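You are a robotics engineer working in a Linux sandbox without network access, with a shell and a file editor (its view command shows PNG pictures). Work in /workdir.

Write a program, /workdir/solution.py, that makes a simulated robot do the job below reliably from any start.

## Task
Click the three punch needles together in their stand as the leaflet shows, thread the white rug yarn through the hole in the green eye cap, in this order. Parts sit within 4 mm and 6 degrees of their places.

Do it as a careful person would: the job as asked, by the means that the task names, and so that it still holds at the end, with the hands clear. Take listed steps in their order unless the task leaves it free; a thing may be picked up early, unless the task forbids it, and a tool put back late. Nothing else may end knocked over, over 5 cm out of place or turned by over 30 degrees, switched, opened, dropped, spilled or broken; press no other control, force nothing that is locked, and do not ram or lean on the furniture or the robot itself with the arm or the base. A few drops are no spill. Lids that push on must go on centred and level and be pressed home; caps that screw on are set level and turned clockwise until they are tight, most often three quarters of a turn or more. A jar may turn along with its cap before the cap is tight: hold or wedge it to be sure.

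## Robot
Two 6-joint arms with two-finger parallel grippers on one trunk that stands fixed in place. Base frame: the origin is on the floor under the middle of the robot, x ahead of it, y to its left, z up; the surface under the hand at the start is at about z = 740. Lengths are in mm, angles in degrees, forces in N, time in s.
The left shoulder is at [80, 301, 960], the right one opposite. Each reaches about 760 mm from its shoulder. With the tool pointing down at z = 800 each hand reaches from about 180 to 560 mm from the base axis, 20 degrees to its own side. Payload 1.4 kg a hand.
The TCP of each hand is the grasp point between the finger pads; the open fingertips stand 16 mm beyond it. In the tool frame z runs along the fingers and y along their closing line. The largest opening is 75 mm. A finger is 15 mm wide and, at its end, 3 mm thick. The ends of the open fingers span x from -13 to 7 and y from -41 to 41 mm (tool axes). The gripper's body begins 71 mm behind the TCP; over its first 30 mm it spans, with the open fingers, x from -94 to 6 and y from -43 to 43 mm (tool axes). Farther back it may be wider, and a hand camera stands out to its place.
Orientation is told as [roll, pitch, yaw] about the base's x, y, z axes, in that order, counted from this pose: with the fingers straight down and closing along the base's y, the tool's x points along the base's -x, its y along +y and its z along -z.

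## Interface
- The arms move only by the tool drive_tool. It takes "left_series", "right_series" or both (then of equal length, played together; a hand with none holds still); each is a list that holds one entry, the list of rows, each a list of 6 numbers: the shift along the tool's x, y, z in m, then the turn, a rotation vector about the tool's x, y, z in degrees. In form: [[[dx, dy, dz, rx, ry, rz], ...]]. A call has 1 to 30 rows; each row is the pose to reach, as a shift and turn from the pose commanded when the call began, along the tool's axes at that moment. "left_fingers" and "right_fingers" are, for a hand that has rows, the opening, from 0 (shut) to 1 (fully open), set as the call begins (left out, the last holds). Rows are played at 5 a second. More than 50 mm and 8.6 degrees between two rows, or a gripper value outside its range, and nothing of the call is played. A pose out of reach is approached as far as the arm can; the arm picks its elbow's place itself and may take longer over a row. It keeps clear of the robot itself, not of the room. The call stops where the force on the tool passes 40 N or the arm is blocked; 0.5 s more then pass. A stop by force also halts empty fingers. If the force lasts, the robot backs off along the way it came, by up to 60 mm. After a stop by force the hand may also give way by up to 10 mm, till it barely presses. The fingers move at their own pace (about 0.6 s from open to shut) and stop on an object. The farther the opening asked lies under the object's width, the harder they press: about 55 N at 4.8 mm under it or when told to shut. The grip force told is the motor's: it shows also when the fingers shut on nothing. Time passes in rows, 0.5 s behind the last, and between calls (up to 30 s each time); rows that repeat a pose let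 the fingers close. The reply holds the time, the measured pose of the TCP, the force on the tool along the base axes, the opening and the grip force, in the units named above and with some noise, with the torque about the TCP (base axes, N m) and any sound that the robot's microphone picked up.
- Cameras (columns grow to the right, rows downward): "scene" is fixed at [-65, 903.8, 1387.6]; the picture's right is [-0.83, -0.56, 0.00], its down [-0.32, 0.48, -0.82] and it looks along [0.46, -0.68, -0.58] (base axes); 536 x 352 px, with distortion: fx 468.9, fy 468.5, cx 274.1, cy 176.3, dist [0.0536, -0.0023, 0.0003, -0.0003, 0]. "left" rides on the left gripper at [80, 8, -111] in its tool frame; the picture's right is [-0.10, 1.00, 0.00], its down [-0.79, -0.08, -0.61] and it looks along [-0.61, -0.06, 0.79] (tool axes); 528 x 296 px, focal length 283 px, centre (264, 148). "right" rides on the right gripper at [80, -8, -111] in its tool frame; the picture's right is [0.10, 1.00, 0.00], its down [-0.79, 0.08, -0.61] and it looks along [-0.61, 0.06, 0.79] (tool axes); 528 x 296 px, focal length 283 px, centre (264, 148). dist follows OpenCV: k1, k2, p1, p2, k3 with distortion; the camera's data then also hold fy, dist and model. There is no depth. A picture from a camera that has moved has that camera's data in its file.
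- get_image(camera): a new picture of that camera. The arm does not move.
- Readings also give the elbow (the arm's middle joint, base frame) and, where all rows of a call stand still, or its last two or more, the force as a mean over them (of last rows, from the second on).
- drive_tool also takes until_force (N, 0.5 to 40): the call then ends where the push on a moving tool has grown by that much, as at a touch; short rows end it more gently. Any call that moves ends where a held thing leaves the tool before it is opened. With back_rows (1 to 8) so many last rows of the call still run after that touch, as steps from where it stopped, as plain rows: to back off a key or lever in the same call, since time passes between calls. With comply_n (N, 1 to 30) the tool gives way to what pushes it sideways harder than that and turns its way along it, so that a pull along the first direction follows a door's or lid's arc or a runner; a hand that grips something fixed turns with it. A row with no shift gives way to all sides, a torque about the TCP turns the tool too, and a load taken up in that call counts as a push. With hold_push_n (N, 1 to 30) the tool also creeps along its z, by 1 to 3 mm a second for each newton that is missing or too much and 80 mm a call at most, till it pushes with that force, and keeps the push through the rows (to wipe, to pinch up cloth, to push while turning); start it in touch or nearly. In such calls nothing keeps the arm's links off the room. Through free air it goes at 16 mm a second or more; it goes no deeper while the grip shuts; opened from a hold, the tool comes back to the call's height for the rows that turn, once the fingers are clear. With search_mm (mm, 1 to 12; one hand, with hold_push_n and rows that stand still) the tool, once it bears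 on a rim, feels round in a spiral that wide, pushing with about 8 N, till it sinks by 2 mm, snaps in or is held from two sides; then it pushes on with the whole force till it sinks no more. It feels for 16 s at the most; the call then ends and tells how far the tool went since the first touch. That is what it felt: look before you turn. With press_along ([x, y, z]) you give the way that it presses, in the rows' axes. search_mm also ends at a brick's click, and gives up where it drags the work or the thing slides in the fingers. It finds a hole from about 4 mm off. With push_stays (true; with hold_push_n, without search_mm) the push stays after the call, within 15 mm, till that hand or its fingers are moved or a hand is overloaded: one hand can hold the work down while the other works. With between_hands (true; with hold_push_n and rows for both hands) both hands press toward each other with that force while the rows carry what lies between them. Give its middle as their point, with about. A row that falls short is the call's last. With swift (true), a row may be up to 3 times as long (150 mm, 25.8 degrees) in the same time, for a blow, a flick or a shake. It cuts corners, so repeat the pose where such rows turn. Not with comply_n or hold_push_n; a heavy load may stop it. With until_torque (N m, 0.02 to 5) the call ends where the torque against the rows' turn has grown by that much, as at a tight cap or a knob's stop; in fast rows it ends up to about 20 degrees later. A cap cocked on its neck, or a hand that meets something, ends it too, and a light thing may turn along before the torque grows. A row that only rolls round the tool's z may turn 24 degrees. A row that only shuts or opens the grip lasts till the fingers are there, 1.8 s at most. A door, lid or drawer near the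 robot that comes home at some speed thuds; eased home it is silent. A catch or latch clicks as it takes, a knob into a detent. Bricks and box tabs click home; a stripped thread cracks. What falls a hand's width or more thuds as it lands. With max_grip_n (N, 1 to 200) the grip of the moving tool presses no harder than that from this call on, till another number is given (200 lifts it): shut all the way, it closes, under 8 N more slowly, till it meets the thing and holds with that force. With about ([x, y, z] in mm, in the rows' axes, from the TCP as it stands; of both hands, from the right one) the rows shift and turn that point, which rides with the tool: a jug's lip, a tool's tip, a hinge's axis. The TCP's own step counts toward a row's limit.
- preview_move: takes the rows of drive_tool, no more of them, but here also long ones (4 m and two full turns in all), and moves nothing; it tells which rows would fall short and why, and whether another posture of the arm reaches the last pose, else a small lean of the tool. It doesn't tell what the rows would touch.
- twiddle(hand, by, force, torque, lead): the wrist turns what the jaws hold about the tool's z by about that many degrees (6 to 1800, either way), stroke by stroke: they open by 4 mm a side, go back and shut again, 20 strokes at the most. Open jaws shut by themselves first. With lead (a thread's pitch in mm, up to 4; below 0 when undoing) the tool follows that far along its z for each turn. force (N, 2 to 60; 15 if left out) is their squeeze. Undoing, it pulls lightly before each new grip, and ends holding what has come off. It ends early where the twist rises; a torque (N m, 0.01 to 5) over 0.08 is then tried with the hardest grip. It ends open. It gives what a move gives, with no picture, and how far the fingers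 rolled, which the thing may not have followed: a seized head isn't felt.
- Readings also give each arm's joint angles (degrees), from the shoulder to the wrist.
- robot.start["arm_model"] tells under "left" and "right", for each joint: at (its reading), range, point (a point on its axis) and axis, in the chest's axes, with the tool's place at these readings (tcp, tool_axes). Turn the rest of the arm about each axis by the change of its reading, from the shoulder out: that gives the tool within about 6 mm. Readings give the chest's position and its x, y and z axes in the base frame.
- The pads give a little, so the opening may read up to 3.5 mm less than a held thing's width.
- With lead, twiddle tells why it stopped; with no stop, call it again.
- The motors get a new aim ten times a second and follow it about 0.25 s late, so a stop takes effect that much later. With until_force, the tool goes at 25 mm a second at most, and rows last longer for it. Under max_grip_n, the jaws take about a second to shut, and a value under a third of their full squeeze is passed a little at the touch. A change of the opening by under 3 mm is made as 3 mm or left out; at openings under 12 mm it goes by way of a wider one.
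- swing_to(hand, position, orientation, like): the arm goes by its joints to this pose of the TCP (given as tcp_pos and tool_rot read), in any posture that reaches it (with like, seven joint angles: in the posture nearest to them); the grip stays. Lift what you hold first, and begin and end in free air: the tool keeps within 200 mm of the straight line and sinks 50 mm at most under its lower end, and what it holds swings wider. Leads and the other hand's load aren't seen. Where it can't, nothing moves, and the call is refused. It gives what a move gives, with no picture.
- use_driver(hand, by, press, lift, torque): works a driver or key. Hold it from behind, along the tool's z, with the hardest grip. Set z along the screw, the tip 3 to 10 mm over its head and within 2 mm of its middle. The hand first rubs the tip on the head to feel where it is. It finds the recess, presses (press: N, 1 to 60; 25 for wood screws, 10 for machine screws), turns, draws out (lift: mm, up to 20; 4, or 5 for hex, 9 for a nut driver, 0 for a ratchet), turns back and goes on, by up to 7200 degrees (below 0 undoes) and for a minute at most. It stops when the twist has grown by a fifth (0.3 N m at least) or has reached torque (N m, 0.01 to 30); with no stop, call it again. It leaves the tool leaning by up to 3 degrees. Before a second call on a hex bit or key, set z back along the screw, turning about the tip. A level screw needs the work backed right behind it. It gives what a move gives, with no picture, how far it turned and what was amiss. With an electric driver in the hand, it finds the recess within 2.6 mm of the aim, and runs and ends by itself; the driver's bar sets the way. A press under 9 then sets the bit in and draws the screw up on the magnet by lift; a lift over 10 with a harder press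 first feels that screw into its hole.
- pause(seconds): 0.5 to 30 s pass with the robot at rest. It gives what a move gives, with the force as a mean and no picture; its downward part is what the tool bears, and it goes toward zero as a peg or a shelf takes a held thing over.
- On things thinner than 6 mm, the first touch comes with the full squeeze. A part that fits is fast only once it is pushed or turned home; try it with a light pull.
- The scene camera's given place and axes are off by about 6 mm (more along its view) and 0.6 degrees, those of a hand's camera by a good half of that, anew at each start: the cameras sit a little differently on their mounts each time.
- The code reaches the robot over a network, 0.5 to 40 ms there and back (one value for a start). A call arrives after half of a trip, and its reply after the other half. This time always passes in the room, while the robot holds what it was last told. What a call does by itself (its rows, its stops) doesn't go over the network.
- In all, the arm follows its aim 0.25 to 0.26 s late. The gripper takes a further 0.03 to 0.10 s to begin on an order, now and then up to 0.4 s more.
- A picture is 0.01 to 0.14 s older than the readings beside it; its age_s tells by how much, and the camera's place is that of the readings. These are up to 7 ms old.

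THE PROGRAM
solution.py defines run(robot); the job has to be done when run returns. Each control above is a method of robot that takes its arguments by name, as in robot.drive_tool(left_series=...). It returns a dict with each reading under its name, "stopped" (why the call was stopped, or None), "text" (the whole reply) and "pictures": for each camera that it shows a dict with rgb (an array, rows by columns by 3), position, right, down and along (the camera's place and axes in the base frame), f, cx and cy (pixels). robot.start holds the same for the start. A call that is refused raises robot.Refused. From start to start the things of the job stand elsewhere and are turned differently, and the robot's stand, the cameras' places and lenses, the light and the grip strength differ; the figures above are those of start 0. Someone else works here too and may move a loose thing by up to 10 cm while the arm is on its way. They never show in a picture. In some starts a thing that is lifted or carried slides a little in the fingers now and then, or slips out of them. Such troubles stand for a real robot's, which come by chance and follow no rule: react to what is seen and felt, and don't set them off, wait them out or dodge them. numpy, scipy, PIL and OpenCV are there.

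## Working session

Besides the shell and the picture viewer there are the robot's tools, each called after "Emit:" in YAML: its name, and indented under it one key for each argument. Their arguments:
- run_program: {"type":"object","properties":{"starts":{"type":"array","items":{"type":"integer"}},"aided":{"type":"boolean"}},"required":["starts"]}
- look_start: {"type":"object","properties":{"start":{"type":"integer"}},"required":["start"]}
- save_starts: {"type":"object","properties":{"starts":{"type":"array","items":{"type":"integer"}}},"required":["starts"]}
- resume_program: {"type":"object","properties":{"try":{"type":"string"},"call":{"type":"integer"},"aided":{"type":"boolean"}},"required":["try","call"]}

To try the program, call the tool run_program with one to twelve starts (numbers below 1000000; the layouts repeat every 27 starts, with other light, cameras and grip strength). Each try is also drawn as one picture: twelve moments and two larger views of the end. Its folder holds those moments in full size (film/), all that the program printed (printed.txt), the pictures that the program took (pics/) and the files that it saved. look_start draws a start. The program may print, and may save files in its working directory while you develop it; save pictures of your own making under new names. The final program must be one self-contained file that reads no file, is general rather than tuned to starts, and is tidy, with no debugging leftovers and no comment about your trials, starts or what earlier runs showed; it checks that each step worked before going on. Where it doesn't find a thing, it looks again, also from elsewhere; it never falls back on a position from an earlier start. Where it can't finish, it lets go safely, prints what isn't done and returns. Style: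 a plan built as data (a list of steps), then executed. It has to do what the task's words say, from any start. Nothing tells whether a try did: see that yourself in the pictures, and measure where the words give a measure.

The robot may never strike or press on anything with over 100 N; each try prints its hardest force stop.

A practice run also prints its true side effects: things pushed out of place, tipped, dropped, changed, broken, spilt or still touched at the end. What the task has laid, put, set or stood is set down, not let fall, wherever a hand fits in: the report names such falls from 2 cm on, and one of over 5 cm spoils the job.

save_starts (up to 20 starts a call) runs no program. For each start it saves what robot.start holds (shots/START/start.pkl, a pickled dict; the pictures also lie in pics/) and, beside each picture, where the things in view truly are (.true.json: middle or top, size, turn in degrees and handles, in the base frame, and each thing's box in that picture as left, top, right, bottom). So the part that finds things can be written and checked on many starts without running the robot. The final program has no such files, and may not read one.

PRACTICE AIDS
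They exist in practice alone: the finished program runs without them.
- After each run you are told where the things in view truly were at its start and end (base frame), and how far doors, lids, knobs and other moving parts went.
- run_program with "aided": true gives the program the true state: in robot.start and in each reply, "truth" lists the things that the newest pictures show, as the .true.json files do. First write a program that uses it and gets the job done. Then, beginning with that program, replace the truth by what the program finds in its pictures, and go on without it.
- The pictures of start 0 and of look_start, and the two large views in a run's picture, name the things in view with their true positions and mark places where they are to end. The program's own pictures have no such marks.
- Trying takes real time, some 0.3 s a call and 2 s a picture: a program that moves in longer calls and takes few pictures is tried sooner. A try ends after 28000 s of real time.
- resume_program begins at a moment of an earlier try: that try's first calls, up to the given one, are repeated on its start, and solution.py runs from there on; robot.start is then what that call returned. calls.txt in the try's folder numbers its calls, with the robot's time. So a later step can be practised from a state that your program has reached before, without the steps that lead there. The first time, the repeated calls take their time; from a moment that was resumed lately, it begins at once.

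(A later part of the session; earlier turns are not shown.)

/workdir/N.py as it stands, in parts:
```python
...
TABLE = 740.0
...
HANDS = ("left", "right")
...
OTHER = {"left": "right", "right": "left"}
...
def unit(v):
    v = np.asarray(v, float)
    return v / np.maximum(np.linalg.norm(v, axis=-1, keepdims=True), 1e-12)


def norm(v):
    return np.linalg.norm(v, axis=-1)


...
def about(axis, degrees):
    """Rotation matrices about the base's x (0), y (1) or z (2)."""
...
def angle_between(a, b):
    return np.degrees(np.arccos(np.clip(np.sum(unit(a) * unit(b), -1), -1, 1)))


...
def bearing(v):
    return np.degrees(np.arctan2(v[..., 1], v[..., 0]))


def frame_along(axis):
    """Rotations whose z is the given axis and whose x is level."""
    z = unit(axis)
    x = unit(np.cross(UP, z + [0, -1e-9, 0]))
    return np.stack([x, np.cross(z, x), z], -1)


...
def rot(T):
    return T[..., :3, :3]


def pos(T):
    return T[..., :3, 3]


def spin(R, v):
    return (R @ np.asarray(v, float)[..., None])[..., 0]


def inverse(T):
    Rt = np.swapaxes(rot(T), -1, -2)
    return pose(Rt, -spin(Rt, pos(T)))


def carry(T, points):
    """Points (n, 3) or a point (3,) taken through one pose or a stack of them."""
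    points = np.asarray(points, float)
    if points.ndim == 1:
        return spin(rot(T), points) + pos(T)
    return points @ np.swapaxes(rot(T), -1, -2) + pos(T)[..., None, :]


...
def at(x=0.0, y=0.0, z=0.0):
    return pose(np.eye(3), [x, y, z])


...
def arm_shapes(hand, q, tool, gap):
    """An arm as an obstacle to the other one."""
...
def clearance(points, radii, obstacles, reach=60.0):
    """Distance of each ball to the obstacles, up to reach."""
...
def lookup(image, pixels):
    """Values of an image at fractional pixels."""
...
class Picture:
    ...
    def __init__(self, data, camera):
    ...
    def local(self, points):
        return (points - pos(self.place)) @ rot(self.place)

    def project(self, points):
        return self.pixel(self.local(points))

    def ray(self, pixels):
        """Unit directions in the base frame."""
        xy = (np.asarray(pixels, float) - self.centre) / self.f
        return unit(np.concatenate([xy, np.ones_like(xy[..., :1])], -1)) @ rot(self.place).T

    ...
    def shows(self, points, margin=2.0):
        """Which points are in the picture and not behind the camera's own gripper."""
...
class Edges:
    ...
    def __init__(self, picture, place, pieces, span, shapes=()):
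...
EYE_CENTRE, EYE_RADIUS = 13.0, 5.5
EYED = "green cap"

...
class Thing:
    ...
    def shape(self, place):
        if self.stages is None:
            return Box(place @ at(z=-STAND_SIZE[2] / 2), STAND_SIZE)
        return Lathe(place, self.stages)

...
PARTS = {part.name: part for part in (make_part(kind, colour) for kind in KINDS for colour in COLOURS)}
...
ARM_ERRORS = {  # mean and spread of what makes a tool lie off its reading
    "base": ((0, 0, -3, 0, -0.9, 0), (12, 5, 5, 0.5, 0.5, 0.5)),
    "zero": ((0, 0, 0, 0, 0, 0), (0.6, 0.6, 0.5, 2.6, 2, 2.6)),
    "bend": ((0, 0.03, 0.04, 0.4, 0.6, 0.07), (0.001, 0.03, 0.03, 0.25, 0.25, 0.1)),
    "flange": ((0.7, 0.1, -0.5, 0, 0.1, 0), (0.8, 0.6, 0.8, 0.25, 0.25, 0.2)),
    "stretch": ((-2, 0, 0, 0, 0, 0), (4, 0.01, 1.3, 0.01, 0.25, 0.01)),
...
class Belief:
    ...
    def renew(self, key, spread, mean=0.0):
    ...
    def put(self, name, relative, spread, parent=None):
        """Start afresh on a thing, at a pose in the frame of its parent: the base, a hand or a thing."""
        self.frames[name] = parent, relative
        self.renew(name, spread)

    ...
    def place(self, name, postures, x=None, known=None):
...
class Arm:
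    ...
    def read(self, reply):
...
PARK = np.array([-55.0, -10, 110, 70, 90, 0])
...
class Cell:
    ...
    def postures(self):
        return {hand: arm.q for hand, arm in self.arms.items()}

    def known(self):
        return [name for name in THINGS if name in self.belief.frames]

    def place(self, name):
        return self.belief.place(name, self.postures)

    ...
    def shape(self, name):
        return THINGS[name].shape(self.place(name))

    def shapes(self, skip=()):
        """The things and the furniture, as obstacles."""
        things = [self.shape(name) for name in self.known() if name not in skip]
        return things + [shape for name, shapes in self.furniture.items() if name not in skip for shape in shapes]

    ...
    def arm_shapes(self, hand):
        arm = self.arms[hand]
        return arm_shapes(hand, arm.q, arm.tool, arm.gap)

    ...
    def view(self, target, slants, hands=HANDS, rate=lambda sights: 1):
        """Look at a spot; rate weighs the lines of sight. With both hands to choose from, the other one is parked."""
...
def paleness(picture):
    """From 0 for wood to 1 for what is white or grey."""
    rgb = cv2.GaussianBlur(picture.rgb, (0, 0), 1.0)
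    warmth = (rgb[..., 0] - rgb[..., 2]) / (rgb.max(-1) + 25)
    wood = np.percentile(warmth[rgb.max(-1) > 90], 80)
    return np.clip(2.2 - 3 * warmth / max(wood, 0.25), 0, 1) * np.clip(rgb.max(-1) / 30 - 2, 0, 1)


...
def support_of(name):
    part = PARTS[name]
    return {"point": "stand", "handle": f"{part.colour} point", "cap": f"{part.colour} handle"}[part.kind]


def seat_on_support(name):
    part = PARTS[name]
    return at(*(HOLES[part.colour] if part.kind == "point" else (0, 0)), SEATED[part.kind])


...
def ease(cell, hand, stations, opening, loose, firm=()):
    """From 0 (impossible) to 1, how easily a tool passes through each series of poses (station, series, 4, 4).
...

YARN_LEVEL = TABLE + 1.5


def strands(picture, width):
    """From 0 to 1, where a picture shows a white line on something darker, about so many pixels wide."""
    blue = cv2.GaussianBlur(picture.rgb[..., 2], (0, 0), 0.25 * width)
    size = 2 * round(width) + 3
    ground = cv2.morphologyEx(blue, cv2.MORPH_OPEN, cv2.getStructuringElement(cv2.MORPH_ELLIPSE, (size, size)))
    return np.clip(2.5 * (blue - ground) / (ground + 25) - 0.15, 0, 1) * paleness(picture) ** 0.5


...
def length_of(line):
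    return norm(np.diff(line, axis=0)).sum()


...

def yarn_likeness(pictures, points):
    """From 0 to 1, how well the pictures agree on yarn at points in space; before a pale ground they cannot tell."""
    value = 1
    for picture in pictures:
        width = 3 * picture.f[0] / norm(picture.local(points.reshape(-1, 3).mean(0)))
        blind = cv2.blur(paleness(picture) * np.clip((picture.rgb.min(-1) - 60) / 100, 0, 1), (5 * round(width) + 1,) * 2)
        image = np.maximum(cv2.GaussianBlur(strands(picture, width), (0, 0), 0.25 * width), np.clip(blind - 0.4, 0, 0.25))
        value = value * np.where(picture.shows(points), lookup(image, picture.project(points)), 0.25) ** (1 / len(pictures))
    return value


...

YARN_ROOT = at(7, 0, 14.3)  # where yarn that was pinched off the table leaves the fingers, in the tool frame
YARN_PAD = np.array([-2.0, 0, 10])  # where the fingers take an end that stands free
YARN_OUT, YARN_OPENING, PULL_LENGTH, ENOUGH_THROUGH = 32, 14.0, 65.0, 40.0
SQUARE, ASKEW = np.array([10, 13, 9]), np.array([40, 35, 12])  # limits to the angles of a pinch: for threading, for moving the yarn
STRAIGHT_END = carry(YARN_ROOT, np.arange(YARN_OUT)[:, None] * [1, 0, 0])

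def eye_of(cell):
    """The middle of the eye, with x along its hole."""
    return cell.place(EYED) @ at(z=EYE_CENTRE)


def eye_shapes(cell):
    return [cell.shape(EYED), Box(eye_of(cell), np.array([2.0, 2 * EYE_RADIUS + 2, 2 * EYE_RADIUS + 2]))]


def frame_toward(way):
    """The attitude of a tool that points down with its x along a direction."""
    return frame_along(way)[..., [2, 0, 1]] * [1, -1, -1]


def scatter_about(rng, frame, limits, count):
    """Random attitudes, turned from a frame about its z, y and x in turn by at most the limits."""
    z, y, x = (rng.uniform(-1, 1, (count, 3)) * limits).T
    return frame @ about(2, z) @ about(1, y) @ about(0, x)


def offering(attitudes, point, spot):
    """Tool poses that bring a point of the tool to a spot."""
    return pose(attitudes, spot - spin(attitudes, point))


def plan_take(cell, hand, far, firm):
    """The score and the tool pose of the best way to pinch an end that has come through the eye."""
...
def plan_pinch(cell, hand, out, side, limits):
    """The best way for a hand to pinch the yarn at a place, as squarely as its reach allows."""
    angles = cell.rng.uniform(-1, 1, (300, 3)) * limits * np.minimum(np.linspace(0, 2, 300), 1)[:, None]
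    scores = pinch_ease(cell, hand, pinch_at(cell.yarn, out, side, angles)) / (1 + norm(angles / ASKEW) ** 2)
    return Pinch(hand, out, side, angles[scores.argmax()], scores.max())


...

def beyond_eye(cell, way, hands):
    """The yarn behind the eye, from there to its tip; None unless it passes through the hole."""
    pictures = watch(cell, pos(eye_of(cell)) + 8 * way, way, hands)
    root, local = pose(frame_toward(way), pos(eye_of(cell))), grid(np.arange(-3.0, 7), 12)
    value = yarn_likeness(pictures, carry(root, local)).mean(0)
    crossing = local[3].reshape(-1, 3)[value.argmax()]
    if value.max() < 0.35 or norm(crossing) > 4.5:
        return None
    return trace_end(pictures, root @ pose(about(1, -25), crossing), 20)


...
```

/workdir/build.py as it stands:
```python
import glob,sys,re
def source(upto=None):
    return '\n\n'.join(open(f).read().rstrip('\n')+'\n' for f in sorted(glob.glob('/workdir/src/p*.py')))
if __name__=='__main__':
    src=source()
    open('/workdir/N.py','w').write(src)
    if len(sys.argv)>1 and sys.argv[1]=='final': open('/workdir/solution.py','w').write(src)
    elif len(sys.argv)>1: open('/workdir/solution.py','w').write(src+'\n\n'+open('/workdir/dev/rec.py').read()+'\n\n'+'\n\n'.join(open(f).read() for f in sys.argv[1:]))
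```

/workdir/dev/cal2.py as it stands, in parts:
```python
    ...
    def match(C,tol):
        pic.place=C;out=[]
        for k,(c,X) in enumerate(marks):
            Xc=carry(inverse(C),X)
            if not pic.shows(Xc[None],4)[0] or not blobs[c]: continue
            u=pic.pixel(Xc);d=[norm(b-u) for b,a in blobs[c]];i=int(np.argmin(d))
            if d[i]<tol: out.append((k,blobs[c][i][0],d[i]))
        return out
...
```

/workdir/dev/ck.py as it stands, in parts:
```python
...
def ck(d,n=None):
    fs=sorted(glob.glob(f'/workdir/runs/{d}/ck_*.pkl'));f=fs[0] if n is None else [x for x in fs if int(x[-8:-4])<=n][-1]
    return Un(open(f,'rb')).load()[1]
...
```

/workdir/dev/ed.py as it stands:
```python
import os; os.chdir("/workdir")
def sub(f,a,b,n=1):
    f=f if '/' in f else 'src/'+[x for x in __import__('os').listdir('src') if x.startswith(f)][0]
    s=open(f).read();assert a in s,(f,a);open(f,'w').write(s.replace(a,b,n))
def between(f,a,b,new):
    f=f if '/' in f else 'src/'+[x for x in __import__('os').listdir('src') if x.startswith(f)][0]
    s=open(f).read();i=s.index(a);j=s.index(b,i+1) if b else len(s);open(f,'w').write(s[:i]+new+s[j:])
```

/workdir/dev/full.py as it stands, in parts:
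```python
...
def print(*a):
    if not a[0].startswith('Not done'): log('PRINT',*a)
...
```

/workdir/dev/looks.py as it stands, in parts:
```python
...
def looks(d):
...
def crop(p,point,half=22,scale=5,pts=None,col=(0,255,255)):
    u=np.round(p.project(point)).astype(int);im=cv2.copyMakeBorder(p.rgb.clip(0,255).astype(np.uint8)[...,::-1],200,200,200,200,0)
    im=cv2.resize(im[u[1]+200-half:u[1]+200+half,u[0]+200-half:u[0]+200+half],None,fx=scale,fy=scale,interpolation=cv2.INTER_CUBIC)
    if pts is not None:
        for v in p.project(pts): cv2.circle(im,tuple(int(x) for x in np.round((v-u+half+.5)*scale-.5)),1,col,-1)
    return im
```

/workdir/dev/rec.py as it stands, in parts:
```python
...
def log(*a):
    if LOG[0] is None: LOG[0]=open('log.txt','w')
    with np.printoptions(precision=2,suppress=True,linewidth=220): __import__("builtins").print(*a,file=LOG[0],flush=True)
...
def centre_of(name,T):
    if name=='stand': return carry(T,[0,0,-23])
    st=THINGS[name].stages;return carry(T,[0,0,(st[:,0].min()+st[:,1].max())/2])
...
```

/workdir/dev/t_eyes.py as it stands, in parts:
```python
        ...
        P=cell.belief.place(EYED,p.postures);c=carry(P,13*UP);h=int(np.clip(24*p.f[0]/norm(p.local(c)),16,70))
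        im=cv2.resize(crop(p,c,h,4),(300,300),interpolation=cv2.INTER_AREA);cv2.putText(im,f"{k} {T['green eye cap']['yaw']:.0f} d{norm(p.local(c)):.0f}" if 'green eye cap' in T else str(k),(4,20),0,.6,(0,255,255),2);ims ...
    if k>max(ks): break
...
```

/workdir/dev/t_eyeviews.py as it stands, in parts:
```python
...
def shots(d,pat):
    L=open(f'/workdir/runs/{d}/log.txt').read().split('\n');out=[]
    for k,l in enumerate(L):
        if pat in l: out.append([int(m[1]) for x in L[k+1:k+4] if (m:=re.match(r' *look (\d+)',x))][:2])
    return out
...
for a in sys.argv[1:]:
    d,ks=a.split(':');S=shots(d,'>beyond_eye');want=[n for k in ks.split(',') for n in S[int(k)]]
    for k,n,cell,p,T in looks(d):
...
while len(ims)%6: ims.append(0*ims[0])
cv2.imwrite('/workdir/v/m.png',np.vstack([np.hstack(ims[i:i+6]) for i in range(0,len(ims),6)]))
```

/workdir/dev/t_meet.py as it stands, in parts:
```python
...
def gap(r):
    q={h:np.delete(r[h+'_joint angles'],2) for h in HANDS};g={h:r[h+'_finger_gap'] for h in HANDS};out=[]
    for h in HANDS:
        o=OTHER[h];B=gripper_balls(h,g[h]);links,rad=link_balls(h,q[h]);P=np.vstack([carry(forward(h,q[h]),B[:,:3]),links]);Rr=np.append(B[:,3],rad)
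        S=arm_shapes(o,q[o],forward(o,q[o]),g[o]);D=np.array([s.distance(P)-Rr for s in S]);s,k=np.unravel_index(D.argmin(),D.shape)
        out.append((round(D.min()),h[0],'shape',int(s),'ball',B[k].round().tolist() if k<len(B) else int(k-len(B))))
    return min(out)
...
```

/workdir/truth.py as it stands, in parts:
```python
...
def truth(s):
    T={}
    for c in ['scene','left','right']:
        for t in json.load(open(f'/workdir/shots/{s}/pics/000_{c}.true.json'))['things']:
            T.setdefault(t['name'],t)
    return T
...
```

```bash
cd /workdir && grep -n "def " src/p8_a_furniture.py src/p8_survey.py; grep -n "def leaflet_shapes" -A12 src/p8_a_furniture.py;  grep -n "def spot_furniture" -A32 src/p8_a_furniture.py; python3 -c "
from truth import *
t=truth(20)
for k,v in t.items():
    if not any(c in k for c in ('red','blue','green')): print({a:b for a,b in v.items() if a!='box'})
" | cut -c1-260
```

```text
src/p8_a_furniture.py:11:def plan_points(height):
src/p8_a_furniture.py:15:def in_plan(picture, image, height, shapes=()):
src/p8_a_furniture.py:26:def paleness(picture):
src/p8_a_furniture.py:34:def pale_plan(pictures, height):
src/p8_a_furniture.py:44:def edge_plan(pictures, height, shapes):
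src/p8_a_furniture.py:57:def polish(score, start, sizes, rng):
src/p8_a_furniture.py:67:def match_plan(maps, points, weights, yaws, rng, allowed=True):
src/p8_a_furniture.py:79:    def score(trials):
src/p8_a_furniture.py:88:def spot_leaflet(pictures, rng):
src/p8_a_furniture.py:97:def leaflet_shapes(foot):
src/p8_a_furniture.py:103:def mark_border(cell, spots):
src/p8_a_furniture.py:110:def spot_board(pictures, size, dotted, shapes, rng):
src/p8_a_furniture.py:117:    def weights(yaw):
src/p8_a_furniture.py:126:def spot_skein(pictures, shapes, rng):
src/p8_a_furniture.py:138:def spot_furniture(cell, pictures):
src/p8_survey.py:6:def view_worth(cameras, points, gap, boxes):
src/p8_survey.py:17:def sweep(cell, points, wants, count, distances=(280, 400), hands=HANDS, together=False, boxes=()):
src/p8_survey.py:42:def searches(cell, near):
src/p8_survey.py:60:def fit_mount(pictures, guess, doubt):
src/p8_survey.py:67:    def trace(place, span):
src/p8_survey.py:77:def spot_stand(picture):
src/p8_survey.py:95:def true_area(picture, spot, pixels):
src/p8_survey.py:101:def level(place, height):
src/p8_survey.py:106:def resting_poses(part):
src/p8_survey.py:117:def colour_match(part, places, pictures):
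src/p8_survey.py:134:def best_pose(part, picture, pixel, pictures, rng):
src/p8_survey.py:153:def on_work_area(cell, spot):
src/p8_survey.py:159:def spot_parts(cell, pictures, names):
src/p8_survey.py:195:def refine_part(part, guess, pictures, shapes):
src/p8_survey.py:202:def lying(part, spots, bearings):
src/p8_survey.py:208:def resting(part, place, tolerance=3.0):
src/p8_survey.py:217:def calibrate(cell, pictures):
src/p8_survey.py:259:def take_survey(cell):
src/p8_survey.py:277:def survey(cell):
src/p8_survey.py:282:def find_stand(cell):
src/p8_survey.py:305:def note_parts(cell, pictures, name):
src/p8_survey.py:320:def from_elsewhere(picture, target):
src/p8_survey.py:325:def confirm_part(cell, name):
src/p8_survey.py:337:def locate(cell, name):
97:def leaflet_shapes(foot):
98-    sheet = foot @ pose(about(1, LEAFLET_LEAN), np.zeros(3))
99-    return [Box(sheet @ at(15, 0, LEAFLET_LENGTH / 2), np.array([36, LEAFLET_WIDTH + 16, LEAFLET_LENGTH + 12])),
100-            Box(foot @ at(205, 0, 0), np.array([400, LEAFLET_WIDTH + 16, 40]))]
101-
102-
103-def mark_border(cell, spots):
104-    """Other people's things stand farther left than any spot where one of the job has been: low at first, then higher."""
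105-    cell.border = max(cell.border, *np.array(spots)[:, 1])
106-    cell.furniture["beyond"] = [Box(at(650, cell.border + gap + 200, TABLE), np.array([600, 400, 2 * height]))
107-                                for gap, height in ((62, 56), (110, 110))]
108-
109-
138:def spot_furniture(cell, pictures):
139-    """Find what the arms must keep off."""
140-    furniture, solid = {}, [STAND.shape(cell.place("stand"))]
141-    foot, fit = spot_leaflet(pictures, cell.rng)
142-    furniture["leaflet"] = leaflet_shapes(foot)
143-    solid += furniture["leaflet"]
144-    place, fit1 = spot_skein(pictures, solid, cell.rng)
145-    furniture["skein"] = [Box(place @ at(z=SKEIN_SIZE[2] / 2), SKEIN_SIZE + 6)]
146-    solid += furniture["skein"]
147-    place, fit2 = spot_board(pictures, BLOCK_SIZE, 1.0, solid, cell.rng)
148-    furniture["point block"] = [Box(place @ at(z=BLOCK_SIZE[2] / 2), BLOCK_SIZE + [2, 2, 0])]
149-    solid += furniture["point block"]
150-    place, fit3 = spot_board(pictures, REST_SIZE, 0.0, solid, cell.rng)
151-    furniture["handle rest"] = [Box(place @ at(z=REST_SIZE[2] / 2), REST_SIZE + [2, 2, 0])]
152-    furniture["handle rest"] += [Rod(carry(place, [x, 0, 0]), carry(place, [x, 0, PEG_TOP - 5]), 6)
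153-                                 for x in (-PEG_SPACING, 0, PEG_SPACING)]
154-    cell.fits = fit, fit1, fit2, fit3
155-    return furniture
{'name': 'needle stand', 'centre': [398.0, 307.0, 763.0], 'size': [240.0, 90.0, 46.0], 'yaw': 17.0, 'tilt': 0, 'foot_top_z': [740.0, 786.0]}
{'name': 'white rug yarn', 'centre': [588.0, -42.0, 744.0], 'corners': [[682.0, 21.0, 778.0], [620.0, 91.0, 741.0], [474.0, -141.0, 741.0], [580.0, -168.0, 741.0]], 'top_z': 780.0}
{'name': 'handle rest', 'centre': [474.0, 23.0, 750.0], 'size': [160.0, 60.0, 21.0], 'yaw': -92.0, 'tilt': 0, 'foot_top_z': [740.0, 761.0]}
{'name': 'rug wool skein', 'centre': [623.0, -24.0, 777.0], 'size': [147.0, 78.0, 70.0], 'yaw': -141.0, 'tilt': 119, 'foot_top_z': [724.0, 830.0]}
{'name': 'point block', 'centre': [531.0, 505.0, 760.0], 'size': [160.0, 48.0, 40.0], 'yaw': -90.0, 'tilt': 0, 'foot_top_z': [740.0, 780.0]}
```

```bash
cd /workdir && export OMP_NUM_THREADS=1 OPENBLAS_NUM_THREADS=1 && cat > dev/synth.py <<'E'
from ck import *
import re
def latest():
    out={}
    for f in sorted(glob.glob('/workdir/runs/03*_start*/ck_*.pkl')):
        d=f.split('/')[3];s=int(d.split('start')[1])%27
        if int(os.path.basename(sorted(glob.glob(f'/workdir/runs/{d}/ck_*.pkl'))[0])[3:7])<80: out[s]=d
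    return dict(sorted(out.items()))
def assembled(d):
    cell=ck(d)
    for k,v in Cell.__init__.__dict__.items(): pass
    for n in PARTS: cell.belief.put(n,seat_on_support(n),(.2,.2,.2,.3,.3,.01),support_of(n))
    for a in cell.arms.values(): a.motor=PARK.copy();a.slack=np.zeros(6);a.bumps=[];a.gap=14
    return cell
E
cat > dev/t_feeds.py <<'E'
from synth import *
for s,d in latest().items():
    cell=assembled(d);eye=eye_of(cell);S=cell.place('stand');sk=carry(inverse(S),pos(cell.furniture['skein'][0].place))
    out=[]
    for hand in HANDS:
        for sign in (-1,1):
            way=sign*rot(S)[:,0];held=STRAIGHT_END
            A=scatter_about(cell.rng,frame_toward(way),(38,38,125),3000)
            slant=angle_between(A[...,0],way);A,slant=A[slant<40],slant[slant<40]
            inside=offering(A,held[4],pos(eye))
            st=np.array([offering(A,held[-1],pos(eye)-22*way),inside,inside@at(-4,0,-30)])
            sc=ease(cell,hand,st,3.0,cell.shapes([EYED,'yarn']),eye_shapes(cell))/(1+(slant/22)**2)*np.minimum(1-A[:,2,2]/1.3,1)
            take=plan_take(cell,hand,pos(eye)+np.arange(24)[:,None]*way,[])[0]
            out.append(f"{hand[0]}{'in ' if sign<0 else 'out'} f{sc.max():.2f} t{take:.2f}")
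    T=TR.truth(s);tip=np.array(T['white rug yarn']['corners'][2])
    p=[plan_pinch(cell,h,YARN_OUT,1,SQUARE).score if cell.yarn is not None else -1 for h in HANDS]
    print(s,f"yaw {bearing(rot(S)[:,0]):4.0f} eye {pos(eye)[:2].round()} skein@ {(sk[:2]-[75,8]).round()}",' | '.join(out),'tip',tip[:2],np.round(p,2))
E
python3 build.py && cd dev && python3 t_feeds.py
```

```text
Traceback (most recent call last):
  File "/workdir/dev/t_feeds.py", line 12, in <module>
    sc=ease(cell,hand,st,3.0,cell.shapes([EYED,'yarn']),eye_shapes(cell))/(1+(slant/22)**2)*np.minimum(1-A[:,2,2]/1.3,1)
       ~~~~^^^^^^^^^^^^^^^^^^^^^^^^^^^^^^^^^^^^^^^^^^^^^^^^^^^^^^^^^^^^^^
  File "/workdir/N.py", line 1946, in ease
    q = cell.arms[hand].joints_for(stations)
  File "/workdir/N.py", line 961, in joints_for
    found = solve_joints(self.hand, T @ inverse(self.belief.tool(self.hand, q)) @ forward(self.hand, q))
                                                ~~~~~~~~~~~~~~~~^^^^^^^^^^^^^^
  File "/workdir/N.py", line 835, in tool
    base, zero, bend, flange, stretch, drift = (self.error(hand, kind, x) for kind in ARM_ERRORS)
    ^^^^^^^^^^^^^^^^^^^^^^^^^^^^^^^^^^^^^^^^
  File "/workdir/N.py", line 835, in <genexpr>
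    base, zero, bend, flange, stretch, drift = (self.error(hand, kind, x) for kind in ARM_ERRORS)
                                                ~~~~~~~~~~^^^^^^^^^^^^^^^
  File "/workdir/N.py", line 797, in error
    return (self.mean if x is None else x)[..., self.slots[hand, kind]]
                                                ~~~~~~~~~~^^^^^^^^^^^^
KeyError: ('left', 'stretch')
```

```bash
cd /workdir && export OMP_NUM_THREADS=1 OPENBLAS_NUM_THREADS=1 && python3 - <<'E'
import sys;sys.path.insert(0,'dev')
from ed import *
sub('dev/synth.py',"    for k,v in Cell.__init__.__dict__.items(): pass\n","    for h in HANDS:\n        if (h,'stretch') not in cell.belief.slots: cell.belief.renew((h,'stretch'),*ARM_ERRORS['stretch'][::-1])\n")
E
cd dev && python3 t_feeds.py 2>&1 | cut -c1-200
```

```text
0 yaw   98 eye [484. 246.] skein@ [-388.  -56.] lin  f0.98 t0.88 | lout f0.91 t0.99 | rin  f0.19 t0.45 | rout f0.86 t0.07 tip [ 424. -241.] [0. 1.]
1 yaw   -8 eye [512. 213.] skein@ [ 263. -250.] lin  f0.31 t1.00 | lout f0.00 t0.73 | rin  f0.45 t0.42 | rout f0.89 t0.14 tip [ 594. -194.] [0.   0.22]
2 yaw   -1 eye [554.  87.] skein@ [ 186. -283.] lin  f0.55 t0.95 | lout f0.28 t0.40 | rin  f0.53 t0.71 | rout f0.58 t0.30 tip [ 535. -292.] [0.   0.74]
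4 yaw   12 eye [422. 224.] skein@ [ 190. -452.] lin  f0.98 t0.98 | lout f0.18 t0.66 | rin  f0.59 t0.78 | rout f0.76 t0.33 tip [ 510. -251.] [0. 0.]
7 yaw  -92 eye [490.   9.] skein@ [-611.  432.] lin  f0.99 t0.96 | lout f0.84 t0.52 | rin  f0.94 t0.49 | rout f0.86 t0.91 tip [ 487. -322.] [0. 0.]
8 yaw   76 eye [358. 251.] skein@ [-331. -429.] lin  f1.00 t0.95 | lout f0.89 t0.98 | rin  f0.01 t0.71 | rout f0.29 t0.11 tip [ 492. -199.] [0.  0.9]
9 yaw  -89 eye [456.  95.] skein@ [283. 161.] lin  f1.00 t0.99 | lout f0.67 t0.53 | rin  f0.98 t0.43 | rout f0.85 t0.98 tip [ 424. -241.] [0. 1.]
10 yaw  162 eye [347.  78.] skein@ [-394.  344.] lin  f0.15 t0.80 | lout f0.92 t0.95 | rin  f0.99 t0.66 | rout f0.90 t0.99 tip [ 505. -261.] [0. 0.]
11 yaw  -90 eye [457.  52.] skein@ [296. 153.] lin  f1.00 t0.98 | lout f0.79 t0.73 | rin  f0.94 t0.55 | rout f0.90 t0.99 tip [ 416. -315.] [0. 1.]
14 yaw   -0 eye [594. 126.] skein@ [ 122. -258.] lin  f0.23 t0.89 | lout f0.28 t0.25 | rin  f0.08 t0.53 | rout f0.57 t0.25 tip [ 527. -166.] [0. 0.]
15 yaw  -90 eye [552. 102.] skein@ [269. 227.] lin  f0.99 t0.96 | lout f0.86 t0.47 | rin  f0.96 t0.38 | rout f0.71 t0.78 tip [628. -49.] [0. 0.]
16 yaw  -84 eye [504.  15.] skein@ [361. 112.] lin  f1.00 t1.00 | lout f0.62 t0.58 | rin  f0.94 t0.57 | rout f0.91 t1.00 tip [ 490. -287.] [0. 1.]
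17 yaw  -91 eye [502.  47.] skein@ [240. 151.] lin  f0.99 t0.96 | lout f0.86 t0.47 | rin  f0.81 t0.44 | rout f0.88 t0.89 tip [ 474. -291.] [0. 1.]
20 yaw   17 eye [471. 336.] skein@ [  45. -387.] lin  f0.77 t0.96 | lout f0.12 t0.57 | rin  f0.00 t0.22 | rout f0.27 t0.00 tip [ 474. -141.] [0.01 0.92]
21 yaw  -88 eye [525.  -3.] skein@ [197. 128.] lin  f0.99 t0.96 | lout f0.87 t0.47 | rin  f0.95 t0.46 | rout f0.88 t0.87 tip [ 482. -103.] [0.   0.76]
23 yaw -179 eye [382. 162.] skein@ [-256.  225.] lin  f0.19 t0.61 | lout f0.87 t0.99 | rin  f0.95 t0.44 | rout f0.86 t0.95 tip [ 524. -191.] [0.   0.85]
26 yaw   83 eye [368. 410.] skein@ [-387. -404.] lin  f1.00 t0.99 | lout f0.63 t0.88 | rin  f0.00 t0.00 | rout f0.00 t0.00 tip [533. -62.] [0. 0.]
```

```bash
cd /workdir && cp -r src src_c9 && grep -n "def frame_along" -A8 src/p1_geom.py; grep -n "^def " src/p1_geom.py | tr '\n' ' '; grep -n "def paleness" -A7 src/p8_a_furniture.py; grep -h "pinch_yarn" -A7 runs/035_start*/log.txt | grep "fingers . 0 \|trace" | awk '{printf "%s ", ($1=="fingers")? "gap " $5 : $1" "$2"\n"}' | head -60 | tr '\n' ';'; sed -n 1,58p src/p8_survey.py; sed -n 277,344p src/p8_survey.py
```

```text
73:def frame_along(axis):
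74-    """Rotations whose z is the given axis and whose x is level."""
75-    z = unit(axis)
76-    x = unit(np.cross(UP, z + [0, -1e-9, 0]))
77-    return np.stack([x, np.cross(z, x), z], -1)
78-
79-
80-def pose(R, p):
81-    R, p = np.asarray(R, float), np.asarray(p, float)
15:def unit(v): 20:def norm(v): 24:def wrap(angle, period=360.0): 28:def about(axis, degrees): 40:def turn(rotvec): 48:def turn_of(R): 53:def turn_onto(a, b): 60:def angle_between(a, b): 64:def heading(degrees): 69:def bearing(v): 73:def frame_along(axis): 80:def pose(R, p): 87:def rot(T): 91:def pos(T): 95:def spin(R, v): 99:def inverse(T): 104:def carry(T, points): 112:def shifted(T, v): 116:def rolled(place, degrees): 120:def nudge(v): 126:def offset_of(reference, T): 132:def both_ways(*values): 136:def at(x=0.0, y=0.0, z=0.0): 140:def blend(A, B, fractions): 146:def told_rotation(roll_pitch_yaw): 150:def arm_base(hand): 154:def arm_chain(hand, q): 167:def forward(hand, q): 171:def jacobian(hand, q): 178:def weight_torques(hand, q): 191:def solve_joints(hand, T): 211:def joint_room(q): 26:def paleness(picture):
27-    """From 0 for wood to 1 for what is white or grey."""
28-    rgb = cv2.GaussianBlur(picture.rgb, (0, 0), 1.0)
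29-    warmth = (rgb[..., 0] - rgb[..., 2]) / (rgb.max(-1) + 25)
30-    wood = np.percentile(warmth[rgb.max(-1) > 90], 80)
31-    return np.clip(2.2 - 3 * warmth / max(wood, 0.25), 0, 1) * np.clip(rgb.max(-1) / 30 - 2, 0, 1)
32-
33-
gap 0.0 trace 12; gap 0.0 trace 1; gap 0.0 trace 1; gap 0.0 trace 1; gap 0.0 trace 39; gap 0.0 trace 36; gap 0.0 trace 34; gap 0.0 trace 31; gap 0.0 trace 49; gap 0.0 trace 29; gap 0.0 trace 33; gap 0.0 trace 31; gap 0.0 trace 15; gap 0.0 trace 46; gap 0.0 trace 1; gap 2.5 trace 21; gap 0.0 trace 1; gap 0.0 trace 34; gap 0.0 trace 1; gap 0.0 trace 22; gap 0.0 trace 45; gap 0.0 trace 40; gap 0.0 trace 33; gap 0.0 trace 39; gap 0.0 trace 34; gap 0.0 trace 35; gap 0.0 trace 33; gap 0.0 trace 14; gap 0.0 trace 33; gap 0.0 trace 53; gap 0.0 trace 32; gap 0.0 trace 31; gap 0.0 trace 17; gap 0.0 trace 33; gap 0.0 trace 34; gap 0.0 trace 32; gap 0.0 trace 35; gap 0.0 trace 32; gap 0.0 trace 1; gap 0.0 trace 39; gap 0.0 trace 37; gap 0.0 trace 1; gap 0.0 trace 1; gap 0.0 trace 45; gap 0.0 trace 23; gap 0.0 trace 46; gap 0.0 trace 22; gap 0.0 trace 37; gap 0.0 trace 1; gap 0.0 trace 52; gap 0.0 trace 26; gap 0.0 trace 21; gap 0.0 trace 37; gap 0.0 trace 1; gap 0.0 trace 12; gap 0.0 trace 1; gap 0.0 trace 27; gap 0.0 trace 38; gap 0.0 trace 42; gap 0.0 trace 1;# ---------------------------------------------------------------- surveying the table

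WORK_AREA = np.array(list(itertools.product(np.arange(230.0, 800, 30), np.arange(-430.0, 700, 30), [TABLE])))


def view_worth(cameras, points, gap, boxes):
    """How well each camera pose would show each point past some boxes and fingers with a gap, from 0 to 1."""
    local = carry(inverse(cameras), points)
    across, down = (np.moveaxis(local[..., :2] / np.maximum(local[..., 2:], 1), -1, 0))
    clear = (np.abs(across) < 0.88) & (down > -0.48) & (down < np.minimum(np.abs(np.abs(across) - gap / 290) - 0.18, 0.3))
    for box in boxes:
        clear &= ~box.hides(pos(cameras), points)
    steep = (pos(cameras)[:, None, 2] - points[:, 2]) / norm(local)
    return clear * np.clip(380 / norm(local), 0, 1) ** 2 * np.clip(2.2 * steep - 0.9, 0, 1)


def sweep(cell, points, wants, count, distances=(280, 400), hands=HANDS, together=False, boxes=()):
    """Take pictures from the postures that best show the wanted points, bit by bit or all together."""
    options = [cell.viewpoints(hand, points, distances, (0, 45), 8000, cell.shapes()) for hand in hands]
    owner = np.repeat(hands, [len(q) for q, _ in options])
    q, cameras = (np.concatenate(part) for part in zip(*options))
    gap, chosen = max(cell.arms[hand].gap for hand in hands), []
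    worth = np.vstack([view_worth(some, points, gap, boxes) for some in np.array_split(cameras, 20)], dtype=np.float32)
    if together:
        worth *= np.mean(worth > 0, 1, keepdims=True) ** 6
    for _ in range(min(count, len(q))):
        apart = [np.minimum(1, 0.3 + norm(q[:, 3:] - q[k, 3:]) / 90) * (norm(pos(cameras) - pos(cameras[k])) > 60)
                 for k in chosen]
        chosen.append(np.argmax(worth @ wants * np.min(apart + [np.ones(len(q))], 0)))
        wants *= 1 - 0.6 * worth[chosen[-1]]
    pictures = []
    for hand in sorted(set(owner[chosen]), key=lambda hand: -norm(cell.arms[hand].q - PARK)):
        cell.park(OTHER[hand])
        own = [k for k in chosen if owner[k] == hand]
        while own:
            own.sort(key=lambda k: -norm(q[k] - cell.arms[hand].q))
            cell.go(str(hand), q[own.pop()])
            pictures.append(cell.look(str(hand)))
    return pictures


def searches(cell, near):
    """Ever more pictures: round a place, if there is one, then behind what stands about, then of the whole table."""
    boxes = [cell.shape("stand"), *cell.furniture["point block"], *cell.furniture["skein"]]
    spots = plan_points(TABLE + 4)[::6, ::6].reshape(-1, 3)
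    gaps = np.min([box.distance(spots) for box in boxes], 0)
    nooks = spots[(gaps > 4) & (gaps < 34)]
    areas = [(nooks[nooks[:, 0] > np.median(nooks[:, 0])], 7), (WORK_AREA, 12), (nooks, 10), (WORK_AREA, 12)]
    if near is not None and (around := (norm((spots - near)[:, :2]) < 135) & (gaps > 4)).any():
        areas.insert(0, (spots[around], 5))
    pictures = []
    for points, count in areas:
        for arm in cell.arms.values():
            if arm.opening > 0:
                arm.set_fingers(0)
        pictures = pictures[-12:] + sweep(cell, points, np.ones(len(points)), count, (220, 380), boxes=boxes)
        yield pictures

def survey(cell):
    """Learn where everything is."""
    calibrate(cell, take_survey(cell))


def find_stand(cell):
    """Find the stand anew by its rings, with what stands in it, if the latest pictures have missed it."""
    if not cell.stand_misses:
        return
    last = cell.place("stand")
    with cell.supposing([Box(last, STAND_SIZE + [200, 200, 230])]):
        points = carry(last, cell.rng.uniform(-1, 1, (150, 3)) * [190, 130, 0])
        pictures = sweep(cell, points, np.ones(len(points)), 5, (300, 480))
    plans = [in_plan(picture, np.dstack([picture.likeness(colour) for colour in COLOURS]), STAND_TOP) for picture in pictures]
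    maps = sum(image * weight[..., None] for image, weight in plans) / (0.02 + sum(weight for _, weight in plans))[..., None]
    ring = heading(np.arange(0, 360, 15))[:, :2]
    points = np.vstack([HOLES[colour] + radius * ring for colour in COLOURS for radius in (14, 23)])
    weights = np.repeat(np.kron(np.eye(3), [[1], [-0.6]]), len(ring), 0)
    place, _ = match_plan(maps, points, lambda yaw: weights, bearing(rot(last)[:, 0]) + np.arange(-45, 46, 3), cell.rng)
    cell.belief.put("stand", level(place, STAND_TOP), (3, 3, 0.2, 0.1, 0.1, 2))
    views = [(picture, cell.sightings(picture)[0]) for picture in pictures]
    if sum("stand" in found for _, found in views) < 2:
        cell.belief.put("stand", last, (3, 3, 0.2, 0.1, 0.1, 2))
        raise Trouble("the stand is not to be found")
    cell.belief.absorb(views, 1.0, 4)
    cell.stand_misses = 0


def note_parts(cell, pictures, name):
    """Look for a part in pictures, along with any of its colour whose place is not known."""
    names = [other for other in PARTS if other == name or other not in cell.known()]
    found = spot_parts(cell, pictures, names)
    for other, place in found.items():
        for mistaken in cell.known():
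            if mistaken in PARTS and cell.parent(mistaken) is None and norm(pos(cell.place(mistaken)) - pos(place)) < 12:
                cell.forget(mistaken)
        cell.belief.put(other, *resting(PARTS[other], place))
    if found:
        cell.belief.absorb([(picture, cell.sightings(picture, list(found))[0]) for picture in pictures], 1.0, 4)
        mark_border(cell, [pos(place) for place in found.values()])
    return name in found


def from_elsewhere(picture, target):
    """A rating of lines of sight that likes those far from the one of a picture."""
    return lambda sights: np.minimum(angle_between(sights, target - pos(picture.place)) / 35, 1) ** 2


def confirm_part(cell, name):
    """Make a loose part out afresh in two close pictures, or forget it."""
    target = pos(cell.place(name))
    pictures = [cell.view(target, (0, 40))]
    pictures.append(cell.view(target, (0, 50), (pictures[0].camera,), from_elsewhere(pictures[0], target)))
    if note_parts(cell, pictures, name) and norm(pos(cell.place(name)) - target) < 45:
        return True
    if name in cell.known():
        cell.forget(name)
    return False


def locate(cell, name):
    """Find a loose part: where it was, round there, or anywhere on the table."""
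    if name in cell.known() and confirm_part(cell, name):
        return
    for pictures in searches(cell, cell.last_seen.get(name)):
        if note_parts(cell, pictures, name) and confirm_part(cell, name):
            return
    raise Trouble(f"the {name} is not to be found")
```

```bash
cd /workdir && export OMP_NUM_THREADS=1 OPENBLAS_NUM_THREADS=1 && python3 - <<'E'
import sys;sys.path.insert(0,'dev')
from ed import *
between('pb','def yarn_likeness',None,'''def sight_range(picture, shapes):
    """For every fourth pixel, how far it is to the first of some shapes."""
    rays = picture.ray(np.stack(np.meshgrid(*(np.arange(0, size + 4, 4) for size in picture.size)), -1))
    ranges = np.full(rays.shape[:-1], 40.0)
    for _ in range(24):
        ranges += np.maximum(clearance(pos(picture.place) + ranges[..., None] * rays, 0, shapes) - 1, 0)
    return ranges.astype(np.float32)


def yarn_evidence(cell, picture, spot):
    """A function that tells from 0 to 1 how well a picture shows yarn at points near a spot.

    Where they are hidden or lie before a pale ground, it is undecided.
    """
    width, other = 3 * picture.f[0] / norm(picture.local(spot)), OTHER[picture.camera]
    pale = cv2.blur(paleness(picture) * np.clip((picture.rgb.min(-1) - 60) / 100, 0, 1), (5 * round(width) + 1,) * 2)
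    image = np.maximum(cv2.GaussianBlur(strands(picture, width), (0, 0), 0.25 * width), np.clip(pale - 0.4, 0, UNDECIDED))
    shapes = arm_shapes(other, picture.postures[other], cell.belief.place(other, picture.postures), cell.arms[other].gap)
    ranges = sight_range(picture, shapes + [cell.shape(name) for name in cell.known() if name in PARTS])

    def value(points):
        pixels = picture.project(points)
        hidden = norm(points - pos(picture.place)) > lookup(ranges, pixels / 4) + 3
        return np.where(picture.shows(points), np.maximum(lookup(image, pixels), UNDECIDED * hidden), UNDECIDED)

    return value


def agreement(cell, pictures, spot):
    """The evidence of several pictures together."""
    values = [yarn_evidence(cell, picture, spot) for picture in pictures]
    return lambda points: np.prod([value(points) for value in values], 0) ** (1 / len(values))


def cone(*rings):
    """Directions round z, for each ring (angle, count) so many at that angle, and their angles."""
    angles, turns = np.vstack([np.column_stack([np.full(count, angle), np.arange(count) * 360 / count]) for angle, count in rings]).T
    return (about(2, turns) @ about(0, angles))[..., 2], angles


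def trace_yarn(value, starts, penalties, way, spread, longest):
    """The likeliest run of the yarn from one of some starts to its tip, setting out within an angle of a direction."""
    bends, angles = cone((0, 1), (9, 6), (24, 6))
    ways, off = cone(*((angle, 1 + angle // 3) for angle in range(0, spread + 1, 15)))
    paths, ways = np.repeat(starts, len(ways), 0)[:, None], np.tile(spin(frame_along(way), ways), (len(starts), 1))
    totals = -(penalties[:, None] + (off / 70) ** 2).ravel()
    best = totals.max(), paths[totals.argmax()]
    for step in range(int(longest / YARN_STEP)):
        if step:
            ways = np.einsum("nij,bj->nbi", frame_along(ways), bends).reshape(-1, 3)
            paths, totals = np.repeat(paths, len(bends), 0), (totals[:, None] - (angles / 45) ** 2).ravel()
        tips = paths[:, -1] + YARN_STEP * ways
        totals = totals + YARN_STEP * (value(tips) - 0.35)
        order = np.argsort(-totals)[:4000]
        keep = order[np.sort(np.unique(np.round(np.hstack([tips / 0.9, ways / 0.3])[order]), True, axis=0)[1])[:600]]
        paths, ways, totals = np.hstack([paths[keep], tips[keep, None]]), ways[keep], totals[keep]
        best = max(best, (totals[0], paths[0]), key=lambda offer: offer[0])
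    return best[1]


def patch(centre, way, reach):
    """Points of a disc square to a direction, and how far each is from its centre."""
    across = np.array(list(itertools.product(np.arange(-reach, reach + 0.1), np.arange(-reach, reach + 0.1), [0])))
    across = across[norm(across) <= reach]
    return centre + spin(frame_along(way), across), norm(across)


def watch(cell, spots, way, hands, pictures, count, keep_off=()):
    """Add pictures that show some spots along a direction from different sides, with nothing pale behind them."""
    pale, target, pictures = cell.furniture["leaflet"] + cell.furniture["skein"], spots.mean(0), list(pictures)
    screens = [cell.shape(name) for name in cell.known() if name in PARTS and name != EYED]
    screens += [shape for hand in HANDS if hand not in hands for shape in cell.arm_shapes(hand)]

    def rate(sights):
        behind = target + sights[:, None] * np.arange(0.0, 330, 10)[:, None]
        before = spots[:, None, None] - sights[:, None] * np.geomspace(3, 200, 20)[:, None]
        worth = np.clip(clearance(behind, 0, pale, 25).min(-1) / 25, 0.1, 1) * (1 - (sights @ way) ** 2) ** 2
        worth *= np.clip(clearance(before, 0, screens, 3).min(-1) / 3, 0.03, 1).mean(0) ** 3
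        for picture in pictures:
            normal = unit(np.cross(target - pos(picture.place), way))
            worth *= np.clip(np.abs(sights @ normal), 0.1, 0.85) ** (2 / len(pictures))
        return worth

    for _ in range(count):
        pictures.append(cell.view(target, (0, 70), hands, rate, keep_off))
    return pictures
''')
sub('pb','YARN_LEVEL = TABLE + 1.5\n','YARN_LEVEL = TABLE + 1.5\nYARN_STEP = 2.0  # between the points of a run that is traced in space\nUNDECIDED = 0.28\n')
sub('pc','def beyond_eye(cell, way, hands):','''def held_end(cell, pictures, flat=None):
    """The yarn from the fingers to its tip, in the tool frame; flat is the normal of a plane that it keeps to."""
    tool = cell.arms[cell.yarn_hand].tool
    root, way = carry(tool, YARN_ROOT), rot(tool)[:, 0]
    seen = agreement(cell, pictures, root + 15 * way)

    def value(points):
        return seen(points) if flat is None else seen(points) - ((points - root) @ flat / 6) ** 2

    starts, off = patch(root, way, 3)
    return carry(inverse(tool), trace_yarn(value, starts, 0.15 * off**2, way, 45, 62))


def through_eye(cell, pictures, way):
    """The yarn from the eye on to its tip, and from there back toward the skein; None unless it passes through the hole."""
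    eye = pos(eye_of(cell))
    value = agreement(cell, pictures, eye)
    starts, off = patch(eye - 5 * way, way, 10)
    line = trace_yarn(value, starts, 0.004 * off**2, way, 60, 80)
    k = norm(line - eye).argmin()
    if norm(line[k] - eye) > 4.5 or len(line) < k + 5:
        return None
    return line[k:], trace_yarn(value, line[k:k + 1], np.zeros(1), line[k] - line[k + 2], 30, 60)


def beyond_eye(cell, way, hands):''')
sub('pc','YARN_ROOT = at(7, 0, 14.3)','YARN_ROOT = np.array([7.0, 0, 14.3])')
sub('pc','STRAIGHT_END = carry(YARN_ROOT, np.arange(YARN_OUT)[:, None] * [1, 0, 0])','STRAIGHT_END = YARN_ROOT + np.arange(0, YARN_OUT, YARN_STEP)[:, None] * [1, 0, 0]')
E
python3 build.py && cat > dev/t_trace.py <<'E'
from ck import *
import sys,re
def events(d):
    L=open(f'/workdir/runs/{d}/log.txt').read().split('\n');out=[];way=None
    for k,l in enumerate(L):
        if m:=re.match(r" *feed \w+ [\d.]+ \('(\w+)'",l): way=m[1]
        if '>beyond_eye' in l:
            ns=[int(m[1]) for x in L[k+1:k+4] if (m:=re.match(r' *look (\d+)',x))][:2]
            old=[x.strip() for x in L[k+1:k+6] if 'beyond ' in x][:1]
            if len(ns)==2: out.append((ns,way,old))
    return out
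ims=[]
for s in sys.argv[1:]:
    d=f'035_start{s}';E=events(d)[:int(os.environ.get('MAX',4))];got={}
    for k,n,cell,p,T in looks(d):
        p.place=p.after;got[k]=p;got.pop(k-3,None)
        for ns,w,old in E:
            if k==ns[1]:
                way=rot(cell.place('stand'))[:,0]*(1 if w=='out' else -1);pics=[got[i] for i in ns]
                t=time.time();r=through_eye(cell,pics,way);t=time.time()-t
                tip=np.array(T['white rug yarn']['corners'][2]) if 'white rug yarn' in T else None
                g=centre_of('green cap',cell.place(EYED))-T['green eye cap']['centre'] if 'green eye cap' in T else 0
                print(s,ns,w,old,'->',None if r is None else (round(length_of(r[0])),round(length_of(r[1]))),'tip err',None if r is None or tip is None else (r[0][-1]-g-tip).round(1),'true tip dist',None if tip is None else norm(tip+g-pos(eye_of(cell))).round(),f'{t:.1f}s')
                for q in pics:
                    im=crop(q,pos(eye_of(cell)),60,2).copy();u=np.round(q.project(pos(eye_of(cell))))
                    for line,c in zip(r or [],((0,0,255),(255,0,0))):
                        for v in q.project(line): cv2.circle(im,tuple(int(x) for x in np.round((v-u+60.5)*2-.5)),1,c,-1)
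                    cv2.putText(im,f'{s} {ns[0]}',(3,16),0,.6,(0,255,0),2);ims.append(im)
while len(ims)%8: ims.append(0*ims[0])
cv2.imwrite('/workdir/v/m.png',np.vstack([np.hstack(ims[i:i+8]) for i in range(0,len(ims),8)]))
E
cd dev && python3 t_trace.py 15 23 8 17 21
```

```text
15 [317, 318] out ['beyond 62'] -> (74, 60) tip err [-33.4 -96.7 107.4] true tip dist 106.0 1.1s
15 [321, 322] out ['beyond 5'] -> (76, 60) tip err [ 31.5 -84.2  13.1] true tip dist 119.0 0.9s
15 [323, 324] out ['beyond None'] -> (74, 60) tip err [ 25.6 -90.9  15.1] true tip dist 119.0 0.9s
15 [325, 326] out ['beyond 61'] -> (74, 60) tip err [  34.  -104.4   22.5] true tip dist 119.0 0.9s
23 [300, 301] out ['beyond 33'] -> (34, 60) tip err [ 1.8 -1.4  0.2] true tip dist 34.0 1.0s
23 [304, 305] out ['beyond 30'] -> (60, 60) tip err [1.4 2.  2.7] true tip dist 62.0 1.0s
23 [308, 309] out ['beyond 23'] -> (34, 60) tip err [ 4.7 20.1 49.3] true tip dist 84.0 0.9s
23 [312, 313] out ['beyond 52'] -> (74, 60) tip err [17.2 38.3 65.5] true tip dist 136.0 1.0s
8 [223, 224] in ['beyond 29'] -> (16, 60) tip err [ 2.1  6.  -0.9] true tip dist 9.0 1.1s
8 [227, 228] in ['beyond None'] -> (70, 60) tip err [39.5  6.6 23.8] true tip dist 25.0 1.0s
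8 [229, 230] in ['beyond None'] -> None tip err None true tip dist 25.0 0.7s
8 [231, 232] in ['beyond None'] -> (26, 60) tip err [ 2.6 -0.3  2.3] true tip dist 25.0 1.0s
17 [221, 222] out ['beyond 23'] -> (56, 54) tip err [-15.1 -46.2  18.6] true tip dist 20.0 1.0s
17 [225, 226] out ['beyond 38'] -> (50, 34) tip err [-3.9 45.7 64.5] true tip dist 73.0 1.0s
17 [229, 230] out ['beyond 11'] -> (76, 40) tip err [14.5 39.6 -1.6] true tip dist 72.0 1.0s
17 [231, 232] out ['beyond 19'] -> (74, 52) tip err [35.3 24.9 -0.2] true tip dist 72.0 0.9s
21 [248, 249] out ['beyond None'] -> (76, 60) tip err [ 37.1 213.5 101.8] true tip dist 274.0 1.0s
21 [254, 255] in ['beyond 58'] -> (34, 60) tip err [-1.  -0.9  1.2] true tip dist 33.0 1.0s
21 [258, 259] in ['beyond None'] -> None tip err None true tip dist 54.0 0.7s
21 [260, 261] in ['beyond 41'] -> None tip err None true tip dist 54.0 0.7s
```

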